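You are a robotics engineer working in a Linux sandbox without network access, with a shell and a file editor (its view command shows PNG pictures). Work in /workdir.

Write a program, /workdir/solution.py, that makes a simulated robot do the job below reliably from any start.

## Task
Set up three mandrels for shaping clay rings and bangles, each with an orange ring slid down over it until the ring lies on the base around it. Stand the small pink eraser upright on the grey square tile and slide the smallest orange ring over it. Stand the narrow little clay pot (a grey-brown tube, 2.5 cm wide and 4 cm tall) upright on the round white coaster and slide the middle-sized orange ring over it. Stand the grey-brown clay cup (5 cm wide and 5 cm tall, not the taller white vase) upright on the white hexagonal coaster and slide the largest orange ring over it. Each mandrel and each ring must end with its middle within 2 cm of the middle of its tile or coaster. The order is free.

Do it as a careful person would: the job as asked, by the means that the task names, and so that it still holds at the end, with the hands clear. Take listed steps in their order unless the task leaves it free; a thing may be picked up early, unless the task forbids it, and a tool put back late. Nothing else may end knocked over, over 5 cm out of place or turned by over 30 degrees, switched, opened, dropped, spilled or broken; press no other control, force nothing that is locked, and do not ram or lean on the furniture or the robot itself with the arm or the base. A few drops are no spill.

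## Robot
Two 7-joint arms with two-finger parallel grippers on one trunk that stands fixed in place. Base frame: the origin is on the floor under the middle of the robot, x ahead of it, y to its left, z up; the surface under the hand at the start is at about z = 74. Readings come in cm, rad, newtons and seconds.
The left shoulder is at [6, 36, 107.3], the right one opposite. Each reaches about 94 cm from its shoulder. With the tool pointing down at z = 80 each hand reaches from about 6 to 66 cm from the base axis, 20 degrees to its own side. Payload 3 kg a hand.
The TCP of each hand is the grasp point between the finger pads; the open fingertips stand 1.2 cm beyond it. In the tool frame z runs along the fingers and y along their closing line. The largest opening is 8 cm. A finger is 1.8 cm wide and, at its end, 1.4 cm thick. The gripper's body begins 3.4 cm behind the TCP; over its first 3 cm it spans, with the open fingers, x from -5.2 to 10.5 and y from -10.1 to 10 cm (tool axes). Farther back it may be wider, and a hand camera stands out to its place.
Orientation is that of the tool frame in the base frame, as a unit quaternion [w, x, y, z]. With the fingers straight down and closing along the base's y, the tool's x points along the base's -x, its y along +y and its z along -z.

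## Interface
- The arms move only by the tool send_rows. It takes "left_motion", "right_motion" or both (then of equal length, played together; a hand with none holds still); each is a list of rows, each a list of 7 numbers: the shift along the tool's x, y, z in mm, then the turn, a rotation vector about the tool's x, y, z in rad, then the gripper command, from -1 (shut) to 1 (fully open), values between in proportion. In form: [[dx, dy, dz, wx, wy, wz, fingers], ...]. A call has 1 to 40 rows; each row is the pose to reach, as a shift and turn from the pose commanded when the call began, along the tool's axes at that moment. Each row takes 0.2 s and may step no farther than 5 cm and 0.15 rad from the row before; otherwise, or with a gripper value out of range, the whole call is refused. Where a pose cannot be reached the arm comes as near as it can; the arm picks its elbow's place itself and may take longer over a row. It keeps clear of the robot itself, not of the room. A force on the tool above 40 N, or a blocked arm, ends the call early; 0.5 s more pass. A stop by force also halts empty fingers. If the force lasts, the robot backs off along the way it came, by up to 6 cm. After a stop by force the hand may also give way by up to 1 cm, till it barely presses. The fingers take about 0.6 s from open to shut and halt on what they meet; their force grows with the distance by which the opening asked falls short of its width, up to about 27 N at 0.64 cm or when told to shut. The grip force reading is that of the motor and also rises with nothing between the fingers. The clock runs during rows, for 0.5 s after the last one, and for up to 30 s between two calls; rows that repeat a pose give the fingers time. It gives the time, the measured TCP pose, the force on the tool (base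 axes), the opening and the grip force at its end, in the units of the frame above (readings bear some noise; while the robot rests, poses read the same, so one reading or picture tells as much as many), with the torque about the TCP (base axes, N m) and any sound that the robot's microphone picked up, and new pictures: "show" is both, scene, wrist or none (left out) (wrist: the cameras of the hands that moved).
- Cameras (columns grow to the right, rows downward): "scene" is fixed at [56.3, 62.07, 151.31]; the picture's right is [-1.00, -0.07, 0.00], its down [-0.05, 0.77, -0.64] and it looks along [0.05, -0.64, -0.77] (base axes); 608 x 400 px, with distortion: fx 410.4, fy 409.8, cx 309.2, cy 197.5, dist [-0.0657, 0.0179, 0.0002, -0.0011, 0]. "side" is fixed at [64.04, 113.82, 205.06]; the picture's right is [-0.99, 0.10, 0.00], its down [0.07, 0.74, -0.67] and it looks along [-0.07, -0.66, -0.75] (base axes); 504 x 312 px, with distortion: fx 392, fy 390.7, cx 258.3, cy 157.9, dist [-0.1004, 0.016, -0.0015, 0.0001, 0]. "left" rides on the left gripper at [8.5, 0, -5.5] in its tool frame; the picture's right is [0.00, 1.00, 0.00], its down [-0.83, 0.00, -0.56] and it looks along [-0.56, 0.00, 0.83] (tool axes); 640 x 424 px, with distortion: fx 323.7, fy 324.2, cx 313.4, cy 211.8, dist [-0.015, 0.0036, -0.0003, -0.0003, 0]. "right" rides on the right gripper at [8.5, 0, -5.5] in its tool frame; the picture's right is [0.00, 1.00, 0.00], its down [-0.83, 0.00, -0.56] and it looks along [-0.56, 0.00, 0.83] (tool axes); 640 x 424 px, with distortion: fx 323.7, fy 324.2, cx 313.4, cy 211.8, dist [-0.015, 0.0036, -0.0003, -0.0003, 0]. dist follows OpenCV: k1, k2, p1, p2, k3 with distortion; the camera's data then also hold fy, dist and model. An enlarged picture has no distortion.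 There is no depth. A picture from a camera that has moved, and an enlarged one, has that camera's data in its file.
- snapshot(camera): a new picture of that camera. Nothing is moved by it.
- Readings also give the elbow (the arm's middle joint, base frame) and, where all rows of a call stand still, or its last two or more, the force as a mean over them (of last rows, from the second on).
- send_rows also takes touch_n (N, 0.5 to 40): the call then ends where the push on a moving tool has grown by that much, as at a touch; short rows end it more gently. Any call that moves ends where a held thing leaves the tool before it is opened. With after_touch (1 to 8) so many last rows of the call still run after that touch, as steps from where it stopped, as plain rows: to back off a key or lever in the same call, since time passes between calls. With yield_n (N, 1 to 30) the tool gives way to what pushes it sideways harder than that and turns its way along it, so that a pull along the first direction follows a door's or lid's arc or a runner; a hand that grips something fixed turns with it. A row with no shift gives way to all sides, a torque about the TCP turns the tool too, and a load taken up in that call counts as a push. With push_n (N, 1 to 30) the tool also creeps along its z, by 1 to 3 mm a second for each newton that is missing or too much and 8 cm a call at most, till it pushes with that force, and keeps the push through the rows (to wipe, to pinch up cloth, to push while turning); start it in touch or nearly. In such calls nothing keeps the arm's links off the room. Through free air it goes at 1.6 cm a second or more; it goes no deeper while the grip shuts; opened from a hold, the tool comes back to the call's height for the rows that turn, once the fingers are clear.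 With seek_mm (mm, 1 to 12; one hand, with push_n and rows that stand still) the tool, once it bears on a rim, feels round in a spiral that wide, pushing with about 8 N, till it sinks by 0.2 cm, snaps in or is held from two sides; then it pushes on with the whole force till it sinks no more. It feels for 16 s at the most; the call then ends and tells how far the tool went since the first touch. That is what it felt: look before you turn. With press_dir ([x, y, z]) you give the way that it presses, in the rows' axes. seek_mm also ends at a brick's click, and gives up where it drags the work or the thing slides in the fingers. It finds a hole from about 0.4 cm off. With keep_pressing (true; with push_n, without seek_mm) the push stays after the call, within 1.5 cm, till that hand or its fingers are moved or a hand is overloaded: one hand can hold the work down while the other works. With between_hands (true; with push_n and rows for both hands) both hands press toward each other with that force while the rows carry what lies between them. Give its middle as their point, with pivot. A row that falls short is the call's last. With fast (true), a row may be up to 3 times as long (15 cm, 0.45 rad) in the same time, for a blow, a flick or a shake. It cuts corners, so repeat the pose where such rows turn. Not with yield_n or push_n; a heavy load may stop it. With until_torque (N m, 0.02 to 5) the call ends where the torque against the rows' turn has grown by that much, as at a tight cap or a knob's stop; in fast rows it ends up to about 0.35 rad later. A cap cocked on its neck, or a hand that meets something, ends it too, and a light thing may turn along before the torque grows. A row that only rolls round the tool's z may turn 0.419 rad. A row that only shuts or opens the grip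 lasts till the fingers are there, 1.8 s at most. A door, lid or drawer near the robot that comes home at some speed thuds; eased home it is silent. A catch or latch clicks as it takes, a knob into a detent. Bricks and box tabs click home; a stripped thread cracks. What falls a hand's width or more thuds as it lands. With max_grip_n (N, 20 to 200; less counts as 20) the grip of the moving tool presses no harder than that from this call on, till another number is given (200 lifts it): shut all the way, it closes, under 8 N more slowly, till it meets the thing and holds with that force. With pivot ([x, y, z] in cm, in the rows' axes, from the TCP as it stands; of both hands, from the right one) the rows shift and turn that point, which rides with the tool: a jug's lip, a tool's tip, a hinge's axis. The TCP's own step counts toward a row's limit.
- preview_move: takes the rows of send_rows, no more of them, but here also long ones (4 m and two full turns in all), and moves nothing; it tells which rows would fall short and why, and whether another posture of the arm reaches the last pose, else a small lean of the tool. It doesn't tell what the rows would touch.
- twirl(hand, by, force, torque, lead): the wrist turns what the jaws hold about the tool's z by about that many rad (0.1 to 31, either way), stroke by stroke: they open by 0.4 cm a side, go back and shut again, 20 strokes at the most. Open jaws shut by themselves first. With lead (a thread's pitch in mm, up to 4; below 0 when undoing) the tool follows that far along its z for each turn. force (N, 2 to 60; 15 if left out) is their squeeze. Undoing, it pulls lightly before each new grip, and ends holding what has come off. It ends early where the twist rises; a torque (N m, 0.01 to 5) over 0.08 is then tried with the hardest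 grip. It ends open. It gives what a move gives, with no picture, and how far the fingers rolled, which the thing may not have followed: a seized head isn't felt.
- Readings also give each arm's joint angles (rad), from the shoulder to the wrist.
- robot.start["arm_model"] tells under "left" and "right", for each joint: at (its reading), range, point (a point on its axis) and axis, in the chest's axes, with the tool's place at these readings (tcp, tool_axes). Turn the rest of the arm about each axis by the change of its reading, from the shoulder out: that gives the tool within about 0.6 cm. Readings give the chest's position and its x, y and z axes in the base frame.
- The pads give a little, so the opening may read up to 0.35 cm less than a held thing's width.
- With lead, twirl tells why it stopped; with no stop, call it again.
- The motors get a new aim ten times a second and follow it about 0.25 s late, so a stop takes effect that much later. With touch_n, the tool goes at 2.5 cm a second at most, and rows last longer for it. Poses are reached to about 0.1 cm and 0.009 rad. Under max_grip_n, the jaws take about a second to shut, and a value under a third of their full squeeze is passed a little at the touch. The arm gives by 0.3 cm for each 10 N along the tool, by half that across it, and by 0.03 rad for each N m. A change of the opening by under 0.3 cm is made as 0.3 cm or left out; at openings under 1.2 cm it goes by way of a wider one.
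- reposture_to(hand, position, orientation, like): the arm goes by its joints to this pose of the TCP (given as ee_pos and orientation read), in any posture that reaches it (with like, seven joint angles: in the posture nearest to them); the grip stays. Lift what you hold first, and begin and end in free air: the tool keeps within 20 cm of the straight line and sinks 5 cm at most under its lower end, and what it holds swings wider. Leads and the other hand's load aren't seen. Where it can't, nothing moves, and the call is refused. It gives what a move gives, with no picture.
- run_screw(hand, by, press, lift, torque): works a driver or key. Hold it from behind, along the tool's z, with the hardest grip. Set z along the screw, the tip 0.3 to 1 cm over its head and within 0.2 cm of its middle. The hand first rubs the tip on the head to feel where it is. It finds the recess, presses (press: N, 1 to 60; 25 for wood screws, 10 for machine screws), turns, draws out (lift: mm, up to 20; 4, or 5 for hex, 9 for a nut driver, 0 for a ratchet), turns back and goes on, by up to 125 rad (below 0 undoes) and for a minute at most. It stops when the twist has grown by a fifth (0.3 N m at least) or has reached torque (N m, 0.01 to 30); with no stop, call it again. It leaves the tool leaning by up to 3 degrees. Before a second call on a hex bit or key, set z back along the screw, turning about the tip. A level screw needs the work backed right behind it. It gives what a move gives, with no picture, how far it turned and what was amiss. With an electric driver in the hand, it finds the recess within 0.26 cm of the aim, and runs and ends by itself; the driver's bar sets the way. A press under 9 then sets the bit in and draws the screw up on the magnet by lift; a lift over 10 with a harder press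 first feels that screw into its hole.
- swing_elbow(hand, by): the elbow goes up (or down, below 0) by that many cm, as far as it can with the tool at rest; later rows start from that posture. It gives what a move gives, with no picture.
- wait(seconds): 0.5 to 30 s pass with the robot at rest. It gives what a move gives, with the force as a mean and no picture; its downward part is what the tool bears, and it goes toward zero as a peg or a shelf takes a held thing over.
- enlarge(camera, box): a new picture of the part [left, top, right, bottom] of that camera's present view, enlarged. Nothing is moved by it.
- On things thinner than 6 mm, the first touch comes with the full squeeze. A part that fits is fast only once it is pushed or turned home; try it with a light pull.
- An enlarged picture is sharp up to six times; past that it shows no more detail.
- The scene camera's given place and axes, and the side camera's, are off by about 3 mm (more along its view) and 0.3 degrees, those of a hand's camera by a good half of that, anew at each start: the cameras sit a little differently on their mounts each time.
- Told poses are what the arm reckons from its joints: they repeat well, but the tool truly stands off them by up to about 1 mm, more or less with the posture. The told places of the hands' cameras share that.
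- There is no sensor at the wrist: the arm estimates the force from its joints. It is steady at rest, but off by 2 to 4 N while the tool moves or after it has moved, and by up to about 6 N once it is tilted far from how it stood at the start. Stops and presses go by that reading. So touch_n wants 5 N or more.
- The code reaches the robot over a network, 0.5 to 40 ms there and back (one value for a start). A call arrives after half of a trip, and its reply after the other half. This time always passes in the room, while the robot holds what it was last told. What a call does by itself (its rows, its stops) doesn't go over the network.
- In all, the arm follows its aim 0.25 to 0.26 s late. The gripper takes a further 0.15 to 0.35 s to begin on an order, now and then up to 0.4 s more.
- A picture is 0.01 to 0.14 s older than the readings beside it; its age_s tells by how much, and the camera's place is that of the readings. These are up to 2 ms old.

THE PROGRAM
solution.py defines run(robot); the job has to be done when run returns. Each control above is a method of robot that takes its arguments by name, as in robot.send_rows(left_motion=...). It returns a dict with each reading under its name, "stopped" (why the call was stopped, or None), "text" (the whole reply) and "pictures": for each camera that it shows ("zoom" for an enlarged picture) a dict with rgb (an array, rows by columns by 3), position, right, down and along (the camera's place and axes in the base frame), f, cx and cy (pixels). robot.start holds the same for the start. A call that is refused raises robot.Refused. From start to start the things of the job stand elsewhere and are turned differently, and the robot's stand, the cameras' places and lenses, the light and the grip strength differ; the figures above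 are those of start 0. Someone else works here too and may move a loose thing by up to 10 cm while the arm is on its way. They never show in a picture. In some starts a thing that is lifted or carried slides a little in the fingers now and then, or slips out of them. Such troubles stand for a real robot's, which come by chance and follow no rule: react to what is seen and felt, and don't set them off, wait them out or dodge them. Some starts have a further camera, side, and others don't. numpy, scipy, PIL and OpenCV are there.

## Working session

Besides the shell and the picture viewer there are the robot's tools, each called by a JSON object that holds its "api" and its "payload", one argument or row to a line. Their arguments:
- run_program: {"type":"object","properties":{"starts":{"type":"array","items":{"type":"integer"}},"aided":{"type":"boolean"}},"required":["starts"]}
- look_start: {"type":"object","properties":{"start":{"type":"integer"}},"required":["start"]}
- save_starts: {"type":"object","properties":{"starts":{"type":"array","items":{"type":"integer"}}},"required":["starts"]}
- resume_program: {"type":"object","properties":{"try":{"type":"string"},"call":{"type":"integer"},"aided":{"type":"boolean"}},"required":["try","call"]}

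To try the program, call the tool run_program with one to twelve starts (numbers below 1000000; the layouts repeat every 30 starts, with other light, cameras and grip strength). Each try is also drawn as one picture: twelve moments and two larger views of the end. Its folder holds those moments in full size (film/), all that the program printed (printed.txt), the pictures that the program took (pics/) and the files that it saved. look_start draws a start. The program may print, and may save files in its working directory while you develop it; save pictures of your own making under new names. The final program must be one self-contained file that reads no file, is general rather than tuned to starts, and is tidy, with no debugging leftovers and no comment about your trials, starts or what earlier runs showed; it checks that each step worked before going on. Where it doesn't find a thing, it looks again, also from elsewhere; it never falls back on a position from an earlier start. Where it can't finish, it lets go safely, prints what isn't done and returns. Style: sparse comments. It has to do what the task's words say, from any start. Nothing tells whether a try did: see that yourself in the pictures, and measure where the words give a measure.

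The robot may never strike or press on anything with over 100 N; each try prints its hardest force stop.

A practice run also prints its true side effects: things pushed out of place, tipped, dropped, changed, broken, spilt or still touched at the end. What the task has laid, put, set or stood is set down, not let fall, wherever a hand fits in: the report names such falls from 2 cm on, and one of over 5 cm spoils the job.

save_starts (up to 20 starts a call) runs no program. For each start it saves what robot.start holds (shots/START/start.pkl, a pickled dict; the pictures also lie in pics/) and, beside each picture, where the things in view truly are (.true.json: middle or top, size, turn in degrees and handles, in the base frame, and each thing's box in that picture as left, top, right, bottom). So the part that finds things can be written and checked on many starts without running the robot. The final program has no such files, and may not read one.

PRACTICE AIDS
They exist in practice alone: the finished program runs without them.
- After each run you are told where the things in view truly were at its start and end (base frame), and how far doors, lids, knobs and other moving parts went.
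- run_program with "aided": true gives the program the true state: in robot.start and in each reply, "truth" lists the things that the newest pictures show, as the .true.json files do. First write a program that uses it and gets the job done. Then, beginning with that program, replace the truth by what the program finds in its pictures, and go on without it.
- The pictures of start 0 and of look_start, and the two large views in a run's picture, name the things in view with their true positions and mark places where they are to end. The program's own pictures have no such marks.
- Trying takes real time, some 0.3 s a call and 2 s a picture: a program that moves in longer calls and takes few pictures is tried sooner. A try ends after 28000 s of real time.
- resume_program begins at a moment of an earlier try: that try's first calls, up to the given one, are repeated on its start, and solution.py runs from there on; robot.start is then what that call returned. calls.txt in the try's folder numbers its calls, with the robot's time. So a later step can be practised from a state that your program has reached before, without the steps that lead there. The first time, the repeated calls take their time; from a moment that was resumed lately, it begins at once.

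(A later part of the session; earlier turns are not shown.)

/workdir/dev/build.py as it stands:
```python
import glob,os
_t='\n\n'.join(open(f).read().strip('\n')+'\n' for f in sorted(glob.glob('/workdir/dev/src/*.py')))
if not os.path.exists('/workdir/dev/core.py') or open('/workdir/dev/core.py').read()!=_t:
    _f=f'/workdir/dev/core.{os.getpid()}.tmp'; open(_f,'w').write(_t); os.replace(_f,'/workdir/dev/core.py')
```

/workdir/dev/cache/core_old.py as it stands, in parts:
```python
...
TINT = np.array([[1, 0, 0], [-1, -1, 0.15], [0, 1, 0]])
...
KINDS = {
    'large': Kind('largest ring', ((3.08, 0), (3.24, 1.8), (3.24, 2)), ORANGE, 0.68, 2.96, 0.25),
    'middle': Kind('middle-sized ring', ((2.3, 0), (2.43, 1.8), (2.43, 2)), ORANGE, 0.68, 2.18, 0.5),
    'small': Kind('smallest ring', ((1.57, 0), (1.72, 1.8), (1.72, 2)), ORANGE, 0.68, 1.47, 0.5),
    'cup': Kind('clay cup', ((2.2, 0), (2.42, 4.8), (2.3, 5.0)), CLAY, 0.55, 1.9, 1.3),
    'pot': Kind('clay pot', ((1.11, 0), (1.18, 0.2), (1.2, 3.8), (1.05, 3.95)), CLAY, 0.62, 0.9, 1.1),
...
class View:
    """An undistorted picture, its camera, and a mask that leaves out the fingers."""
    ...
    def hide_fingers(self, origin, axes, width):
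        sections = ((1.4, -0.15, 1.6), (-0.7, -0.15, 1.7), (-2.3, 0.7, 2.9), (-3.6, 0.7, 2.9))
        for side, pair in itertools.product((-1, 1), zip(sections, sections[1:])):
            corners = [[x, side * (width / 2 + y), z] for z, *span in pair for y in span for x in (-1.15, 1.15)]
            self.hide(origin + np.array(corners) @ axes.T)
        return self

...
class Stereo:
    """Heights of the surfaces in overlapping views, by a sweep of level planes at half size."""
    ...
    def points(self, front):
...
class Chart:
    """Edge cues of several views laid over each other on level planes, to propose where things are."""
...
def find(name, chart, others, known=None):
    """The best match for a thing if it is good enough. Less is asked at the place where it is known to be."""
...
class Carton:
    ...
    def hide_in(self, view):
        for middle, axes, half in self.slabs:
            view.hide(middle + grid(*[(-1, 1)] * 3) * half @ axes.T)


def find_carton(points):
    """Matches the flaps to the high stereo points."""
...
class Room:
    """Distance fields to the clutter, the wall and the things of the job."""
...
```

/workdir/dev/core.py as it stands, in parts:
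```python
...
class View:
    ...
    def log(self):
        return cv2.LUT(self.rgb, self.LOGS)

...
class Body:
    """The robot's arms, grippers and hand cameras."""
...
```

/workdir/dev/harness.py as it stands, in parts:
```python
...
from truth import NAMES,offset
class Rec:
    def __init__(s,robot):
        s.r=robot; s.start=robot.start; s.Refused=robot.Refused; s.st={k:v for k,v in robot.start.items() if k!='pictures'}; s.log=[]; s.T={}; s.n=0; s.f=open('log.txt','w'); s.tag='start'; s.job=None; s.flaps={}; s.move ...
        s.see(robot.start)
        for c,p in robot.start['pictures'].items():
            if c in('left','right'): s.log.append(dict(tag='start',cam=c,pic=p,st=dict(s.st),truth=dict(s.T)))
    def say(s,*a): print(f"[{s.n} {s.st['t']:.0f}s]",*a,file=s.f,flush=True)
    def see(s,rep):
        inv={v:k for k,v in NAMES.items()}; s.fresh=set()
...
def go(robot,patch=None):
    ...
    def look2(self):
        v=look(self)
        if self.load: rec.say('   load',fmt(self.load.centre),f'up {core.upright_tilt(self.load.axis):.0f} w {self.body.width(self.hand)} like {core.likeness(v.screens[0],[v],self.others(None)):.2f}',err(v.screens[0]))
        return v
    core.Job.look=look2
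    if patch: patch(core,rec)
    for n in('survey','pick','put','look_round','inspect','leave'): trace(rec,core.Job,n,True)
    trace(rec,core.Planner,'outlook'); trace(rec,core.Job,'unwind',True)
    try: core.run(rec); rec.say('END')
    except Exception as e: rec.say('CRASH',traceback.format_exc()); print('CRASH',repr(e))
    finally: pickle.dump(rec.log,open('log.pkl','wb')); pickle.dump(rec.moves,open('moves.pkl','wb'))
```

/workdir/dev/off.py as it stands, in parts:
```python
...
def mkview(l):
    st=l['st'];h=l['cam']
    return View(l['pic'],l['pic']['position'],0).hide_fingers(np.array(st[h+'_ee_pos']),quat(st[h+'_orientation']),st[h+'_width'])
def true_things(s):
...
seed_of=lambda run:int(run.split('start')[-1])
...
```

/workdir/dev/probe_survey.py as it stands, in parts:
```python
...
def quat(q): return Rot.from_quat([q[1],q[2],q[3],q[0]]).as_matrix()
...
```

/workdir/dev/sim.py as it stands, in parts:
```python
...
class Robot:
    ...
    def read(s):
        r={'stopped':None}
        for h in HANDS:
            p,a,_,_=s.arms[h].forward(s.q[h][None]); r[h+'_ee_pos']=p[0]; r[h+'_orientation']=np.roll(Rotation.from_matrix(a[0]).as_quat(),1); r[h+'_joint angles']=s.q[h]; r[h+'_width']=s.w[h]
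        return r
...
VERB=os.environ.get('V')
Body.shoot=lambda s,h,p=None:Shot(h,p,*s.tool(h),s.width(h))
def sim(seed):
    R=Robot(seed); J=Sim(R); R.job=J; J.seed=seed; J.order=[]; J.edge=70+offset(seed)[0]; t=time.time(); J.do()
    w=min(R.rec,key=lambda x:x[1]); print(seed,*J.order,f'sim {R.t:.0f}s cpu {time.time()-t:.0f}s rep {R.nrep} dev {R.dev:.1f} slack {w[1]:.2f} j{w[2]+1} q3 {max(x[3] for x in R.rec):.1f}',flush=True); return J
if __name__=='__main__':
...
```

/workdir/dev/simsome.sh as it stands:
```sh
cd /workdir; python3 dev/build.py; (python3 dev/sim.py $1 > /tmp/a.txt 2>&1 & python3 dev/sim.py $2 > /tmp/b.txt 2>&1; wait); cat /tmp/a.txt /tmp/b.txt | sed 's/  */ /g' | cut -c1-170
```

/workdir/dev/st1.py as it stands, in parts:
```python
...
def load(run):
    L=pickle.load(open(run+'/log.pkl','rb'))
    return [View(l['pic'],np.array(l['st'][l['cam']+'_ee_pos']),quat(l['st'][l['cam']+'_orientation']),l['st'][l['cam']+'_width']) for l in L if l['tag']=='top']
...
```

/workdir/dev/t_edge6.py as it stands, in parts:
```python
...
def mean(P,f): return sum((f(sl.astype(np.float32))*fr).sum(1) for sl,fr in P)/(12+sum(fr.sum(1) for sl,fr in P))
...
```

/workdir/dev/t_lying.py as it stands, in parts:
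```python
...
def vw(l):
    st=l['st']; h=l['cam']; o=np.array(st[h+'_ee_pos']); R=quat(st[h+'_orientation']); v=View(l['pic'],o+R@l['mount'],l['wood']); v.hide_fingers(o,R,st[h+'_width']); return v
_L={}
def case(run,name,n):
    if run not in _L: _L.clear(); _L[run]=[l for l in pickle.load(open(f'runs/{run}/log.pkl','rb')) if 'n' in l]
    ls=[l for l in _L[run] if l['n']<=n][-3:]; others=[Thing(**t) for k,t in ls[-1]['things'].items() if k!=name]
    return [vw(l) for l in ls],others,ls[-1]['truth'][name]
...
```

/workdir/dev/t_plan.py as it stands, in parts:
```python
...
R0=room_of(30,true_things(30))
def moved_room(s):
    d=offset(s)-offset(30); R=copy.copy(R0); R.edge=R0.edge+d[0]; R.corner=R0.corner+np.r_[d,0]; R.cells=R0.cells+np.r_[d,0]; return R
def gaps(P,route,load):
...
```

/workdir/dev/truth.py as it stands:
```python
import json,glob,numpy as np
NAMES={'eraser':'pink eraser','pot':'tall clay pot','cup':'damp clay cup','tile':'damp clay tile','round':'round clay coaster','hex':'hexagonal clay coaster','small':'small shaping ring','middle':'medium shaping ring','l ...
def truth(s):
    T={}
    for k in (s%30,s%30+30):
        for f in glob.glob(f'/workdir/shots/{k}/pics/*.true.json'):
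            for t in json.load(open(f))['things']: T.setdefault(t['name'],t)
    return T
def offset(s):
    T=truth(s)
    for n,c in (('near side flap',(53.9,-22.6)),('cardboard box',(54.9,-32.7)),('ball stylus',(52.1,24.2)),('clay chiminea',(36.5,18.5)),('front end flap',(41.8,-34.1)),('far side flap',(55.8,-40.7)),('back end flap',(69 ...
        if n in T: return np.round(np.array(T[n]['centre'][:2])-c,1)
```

```bash
cd /workdir; cat > dev/t_same.py <<'E'
from off import *
import importlib.util
spec=importlib.util.spec_from_file_location('old','/workdir/dev/cache/core_old.py'); old=importlib.util.module_from_spec(spec); sys.modules['old']=old; spec.loader.exec_module(old)
for run in sys.argv[1:]:
    seed=seed_of(run); L=pickle.load(open(run+'/log.pkl','rb')); L=[l for l in L if l['tag']=='survey'][:18]; out=[]
    for m in (old,core):
        t=time.time(); V=[]
        for l in L:
            st=l['st'];h=l['cam']; v=m.View(l['pic'],l['pic']['position'],np.median(np.log(l['pic']['rgb'][:300:5,::5]+10.)@TINT,(0,1))).hide_fingers(np.array(st[h+'_ee_pos']),quat(st[h+'_orientation']),st[h+'_width']); V.append(v)
        E=70+offset(seed)[0]; S=m.Stereo(V); P=S.points(E-44); C=m.find_carton(P)
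        for v in V: C.hide_in(v)
        ch=m.Chart(V,(E-23,0),(24,60)); T=[C]
        for n in KINDS:
            x=m.find(n,ch,T); T+=[x]*bool(x)
        R=m.Room(E,S,P,C,T[1:]); out.append((np.array([x.centre for x in T[1:]]),R.clutter,C.slabs[0][0],R.bare,time.time()-t))
    a,b=out; d=abs(a[1]-b[1]); print(seed,abs(a[0]-b[0]).max(),a[2]-b[2],d.max(),(d>.1).mean(),(a[3]!=b[3]).mean(),a[4],b[4],flush=True)
E
(python3 dev/t_same.py runs/035_start571 runs/035_start577 > /tmp/a.txt 2>&1 & python3 dev/t_same.py runs/035_start575 runs/035_start581 > /tmp/b.txt 2>&1; wait); cat /tmp/a.txt /tmp/b.txt; cat dev/t_lying.py | cut -c1-250
```

```text
571 0.0024450059682337155 [0. 0. 0.] 1.9073486e-06 0.0 0.0 39.37479901313782 42.193806648254395
577 0.005005645405500303 [0. 0. 0.] 3.8146973e-06 0.0 0.0 40.32106423377991 41.016072034835815
575 0.008114736656466448 [0. 0. 0.] 3.8146973e-06 0.0 0.0 33.58341932296753 34.57448697090149
581 0.00545613271911094 [0. 0. 0.] 1.118034 0.0024968465169270832 0.0 34.04020953178406 38.33812856674194
from off import *
import re
# run, name, last call of look_round (3 views), true direction
CASES=[('026_start402','eraser',94,-71),('026_start402','pot',242,5),('026_start402','cup',382,57),('026_start402','cup',404,58),('026_start403','eraser',68,-28),('026_start403','pot',188,-44),('026_start403','pot',210,-44),('026_start403','cup',344,
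('026_start400','eraser',64,58),('026_start400','eraser',83,56),('026_start400','pot',176,-32),('026_start400','cup',249,47),('026_start400','cup',276,142),('026_start409','eraser',78,56),('026_start409','eraser',97,53),('026_start409','pot',188,-100
def vw(l):
    st=l['st']; h=l['cam']; o=np.array(st[h+'_ee_pos']); R=quat(st[h+'_orientation']); v=View(l['pic'],o+R@l['mount'],l['wood']); v.hide_fingers(o,R,st[h+'_width']); return v
_L={}
def case(run,name,n):
    if run not in _L: _L.clear(); _L[run]=[l for l in pickle.load(open(f'runs/{run}/log.pkl','rb')) if 'n' in l]
    ls=[l for l in _L[run] if l['n']<=n][-3:]; others=[Thing(**t) for k,t in ls[-1]['things'].items() if k!=name]
    return [vw(l) for l in ls],others,ls[-1]['truth'][name]
if __name__=='__main__':
  for run,name,n,d in CASES:
    V,others,t=case(run,name,n); out=[]
    for dd in (d,d+180):
        th=lying(name,t["centre"],TABLE,np.radians(dd)); th.centre[2]=max(t['centre'][2],th.centre[2]-.05); th=fit(th,V,others,[.3,.3,.1,.06],UP,(.03,.03,1,.09)); out+=[likeness(th,V,others),*[lip_evidence(th,[v]) for v in V]]
    ch=Chart(V,np.array(t['centre'][:2])+[1,1],15); G=[g for g in guesses(name,ch,others) if not g.upright]; g=min(G,key=lambda g:np.linalg.norm(g.centre[:2]-t['centre'][:2])+2*(1-g.axis[:2]@[np.cos(np.radians(d)),np.sin(np.radians(d))])) if G else N
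    r=find(name,ch,others); ang=lambda x:round((np.degrees(np.arctan2(x.axis[1],x.axis[0]))-d+180)%360-180)
    print(run[-3:],name,n,t['tilt'],np.round(out,2),'guess',g and ((g.centre[:2]-t['centre'][:2]).round(1),ang(g)),'found',r and ((r.centre-t['centre']).round(1),ang(r),round(np.degrees(np.arccos(r.axis[2])))))
```

```bash
cd /workdir; C=30 /usr/bin/time -v python3 dev/sim.py 12 2>&1 | egrep "sim|Maximum res|Error|line" ; C=30 bash dev/simsome.sh "29 11" "7 5"
```

```text
bash: line 255: /usr/bin/time: No such file or directory
Traceback (most recent call last):
 File "/workdir/dev/sim.py", line 65, in <module>
 for s in sys.argv[1:]: sim(int(s))
 ~~~^^^^^^^^
 File "/workdir/dev/sim.py", line 62, in sim
 R=Robot(seed); J=Sim(R); R.job=J; J.seed=seed; J.order=[]; J.edge=70+offset(seed)[0]; t=time.time(); J.do()
 ~~~~^^
 File "/workdir/dev/core.py", line 1500, in do
 self.persist(self.turn, self.MAX_TURNS)
 ~~~~~~~~~~~~^^^^^^^^^^^^^^^^^^^^^^^^^^^
 File "/workdir/dev/core.py", line 1490, in persist
 if not step():
 ~~~~^^
 File "/workdir/dev/core.py", line 1469, in turn
 self.survey()
 ~~~~~~~~~~~^^
 File "/workdir/dev/sim.py", line 48, in survey
 s.body.state.update(s.body.robot.read()); s.sweep(); s.things.update(true_things(s.seed%30)); s.planner=Planner(real_room(s.seed) if s.seed>=300 else moved_room(s.seed),
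 ~~~~~~~^^
 File "/workdir/dev/core.py", line 1276, in sweep
 self.body.calibrate([shot for shot in shots if shot.hand == hand])
 ~~~~~~~~~~~~~~~~~~~^^^^^^^^^^^^^^^^^^^^^^^^^^^^^^^^^^^^^^^^^^^^^^^
 File "/workdir/dev/core.py", line 910, in calibrate
 last, images = shots[-1], np.array([shot.picture['rgb'] for shot in shots])
 ~~~~~~~~~~~~^^^^^^^
TypeError: 'NoneType' object is not subscriptable
Traceback (most recent call last):
 File "/workdir/dev/sim.py", line 65, in <module>
 for s in sys.argv[1:]: sim(int(s))
 ~~~^^^^^^^^
 File "/workdir/dev/sim.py", line 62, in sim
 R=Robot(seed); J=Sim(R); R.job=J; J.seed=seed; J.order=[]; J.edge=70+offset(seed)[0]; t=time.time(); J.do()
 ~~~~^^
 File "/workdir/dev/core.py", line 1500, in do
 self.persist(self.turn, self.MAX_TURNS)
 ~~~~~~~~~~~~^^^^^^^^^^^^^^^^^^^^^^^^^^^
 File "/workdir/dev/core.py", line 1490, in persist
 if not step():
 ~~~~^^
 File "/workdir/dev/core.py", line 1469, in turn
 self.survey()
 ~~~~~~~~~~~^^
 File "/workdir/dev/sim.py", line 48, in survey
 s.body.state.update(s.body.robot.read()); s.sweep(); s.things.update(true_things(s.seed%30)); s.planner=Planner(real_room(s.seed) if s.seed>=300 else moved_room(s.seed),
 ~~~~~~~^^
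 File "/workdir/dev/core.py", line 1276, in sweep
 self.body.calibrate([shot for shot in shots if shot.hand == hand])
 ~~~~~~~~~~~~~~~~~~~^^^^^^^^^^^^^^^^^^^^^^^^^^^^^^^^^^^^^^^^^^^^^^^
 File "/workdir/dev/core.py", line 910, in calibrate
 last, images = shots[-1], np.array([shot.picture['rgb'] for shot in shots])
 ~~~~~~~~~~~~^^^^^^^
TypeError: 'NoneType' object is not subscriptable
```

```bash
cd /workdir; python3 - <<'E'
s=open('dev/sim.py').read()
s=s.replace("Body.shoot=lambda","Body.calibrate=Body.view=lambda s,x:None\nBody.shoot=lambda")
s=s.replace("""q3 {max(x[3] for x in R.rec):.1f}',flush=True)""","""q3 {max(x[3] for x in R.rec):.1f} mem {__import__("resource").getrusage(0).ru_maxrss>>10}',flush=True)""")
open('dev/sim.py','w').write(s)
s=open('dev/t_plan.py').read().replace(" R.cells=R0.cells+np.r_[d,0];","")
open('dev/t_plan.py','w').write(s)
s=open('dev/harness.py').read()
s=s.replace("class Rec:","""class Spool:
    def __init__(s): s.f=open('spool.pkl','w+b'); s.n=0
    def append(s,x): pickle.dump(x,s.f); s.n+=1
    def all(s): s.f.seek(0); out=[pickle.load(s.f) for _ in range(s.n)]; os.remove('spool.pkl'); return out
class Rec:""").replace("s.log=[];","s.log=Spool();").replace("pickle.dump(rec.log,","pickle.dump(rec.log.all(),").replace("rec.say('END')","rec.say('END mem',__import__('resource').getrusage(0).ru_maxrss>>10)")
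open('dev/harness.py','w').write(s)
E
C=30 bash dev/simsome.sh "29 11 12" "7 5 22"
```

```text
Traceback (most recent call last):
 File "/workdir/dev/sim.py", line 66, in <module>
 for s in sys.argv[1:]: sim(int(s))
 ~~~^^^^^^^^
 File "/workdir/dev/sim.py", line 63, in sim
 R=Robot(seed); J=Sim(R); R.job=J; J.seed=seed; J.order=[]; J.edge=70+offset(seed)[0]; t=time.time(); J.do()
 ~~~^^^
 File "/workdir/dev/core.py", line 1200, in __init__
 self.edge = far_edge([self.body.view(self.body.shoot(hand, robot.start['pictures'][hand])) for hand in HANDS])
 ~~~~~~~~^^^^^^^^^^^^^^^^^^^^^^^^^^^^^^^^^^^^^^^^^^^^^^^^^^^^^^^^^^^^^^^^^^^^^^^^^^^^^^^^^^^^^^^^^^
 File "/workdir/dev/core.py", line 245, in far_edge
 slope = ndimage.gaussian_filter(view.from_above(view.log, TABLE, corner, shape, cell), (1, 7, 0), (1, 0, 0))[:, ::6]
 ^^^^^^^^^^^^^^^
AttributeError: 'NoneType' object has no attribute 'from_above'
Traceback (most recent call last):
 File "/workdir/dev/sim.py", line 66, in <module>
 for s in sys.argv[1:]: sim(int(s))
 ~~~^^^^^^^^
 File "/workdir/dev/sim.py", line 63, in sim
 R=Robot(seed); J=Sim(R); R.job=J; J.seed=seed; J.order=[]; J.edge=70+offset(seed)[0]; t=time.time(); J.do()
 ~~~^^^
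 File "/workdir/dev/core.py", line 1200, in __init__
 self.edge = far_edge([self.body.view(self.body.shoot(hand, robot.start['pictures'][hand])) for hand in HANDS])
 ~~~~~~~~^^^^^^^^^^^^^^^^^^^^^^^^^^^^^^^^^^^^^^^^^^^^^^^^^^^^^^^^^^^^^^^^^^^^^^^^^^^^^^^^^^^^^^^^^^
 File "/workdir/dev/core.py", line 245, in far_edge
 slope = ndimage.gaussian_filter(view.from_above(view.log, TABLE, corner, shape, cell), (1, 7, 0), (1, 0, 0))[:, ::6]
 ^^^^^^^^^^^^^^^
AttributeError: 'NoneType' object has no attribute 'from_above'
```

```bash
cd /workdir; sed -i 's/^Body.calibrate=Body.view=lambda s,x:None/Body.calibrate=Body.view=lambda s,x:None; core.far_edge=lambda *a:70./' dev/sim.py; C=30 bash dev/simsome.sh "29 11 12" "7 5 22"
```

```text
29 eraL eraL smaL smaL potL midL cupL larL sim 241s cpu 40s rep 9 dev 0.5 slack 0.36 j4 q3 0.7 mem 214
11 eraL eraR smaR potL midL cupL larL sim 238s cpu 32s rep 9 dev 0.5 slack 0.36 j4 q3 0.6 mem 214
12 eraL eraL smaL smaL potR midL cupL larL sim 285s cpu 72s rep 16 dev 0.5 slack 0.15 j4 q3 0.8 mem 214
7 eraR eraL smaR smaL potL midL cupL larL sim 283s cpu 56s rep 7 dev 0.5 slack 0.35 j4 q3 0.6 mem 214
5 eraL smaL potR midL cupL larL sim 236s cpu 16s rep 13 dev 0.5 slack 0.35 j4 q3 0.7 mem 214
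22 eraL potR midL cupL larL smaL sim 217s cpu 55s rep 9 dev 0.5 slack 0.50 j4 q3 0.7 mem 214
```

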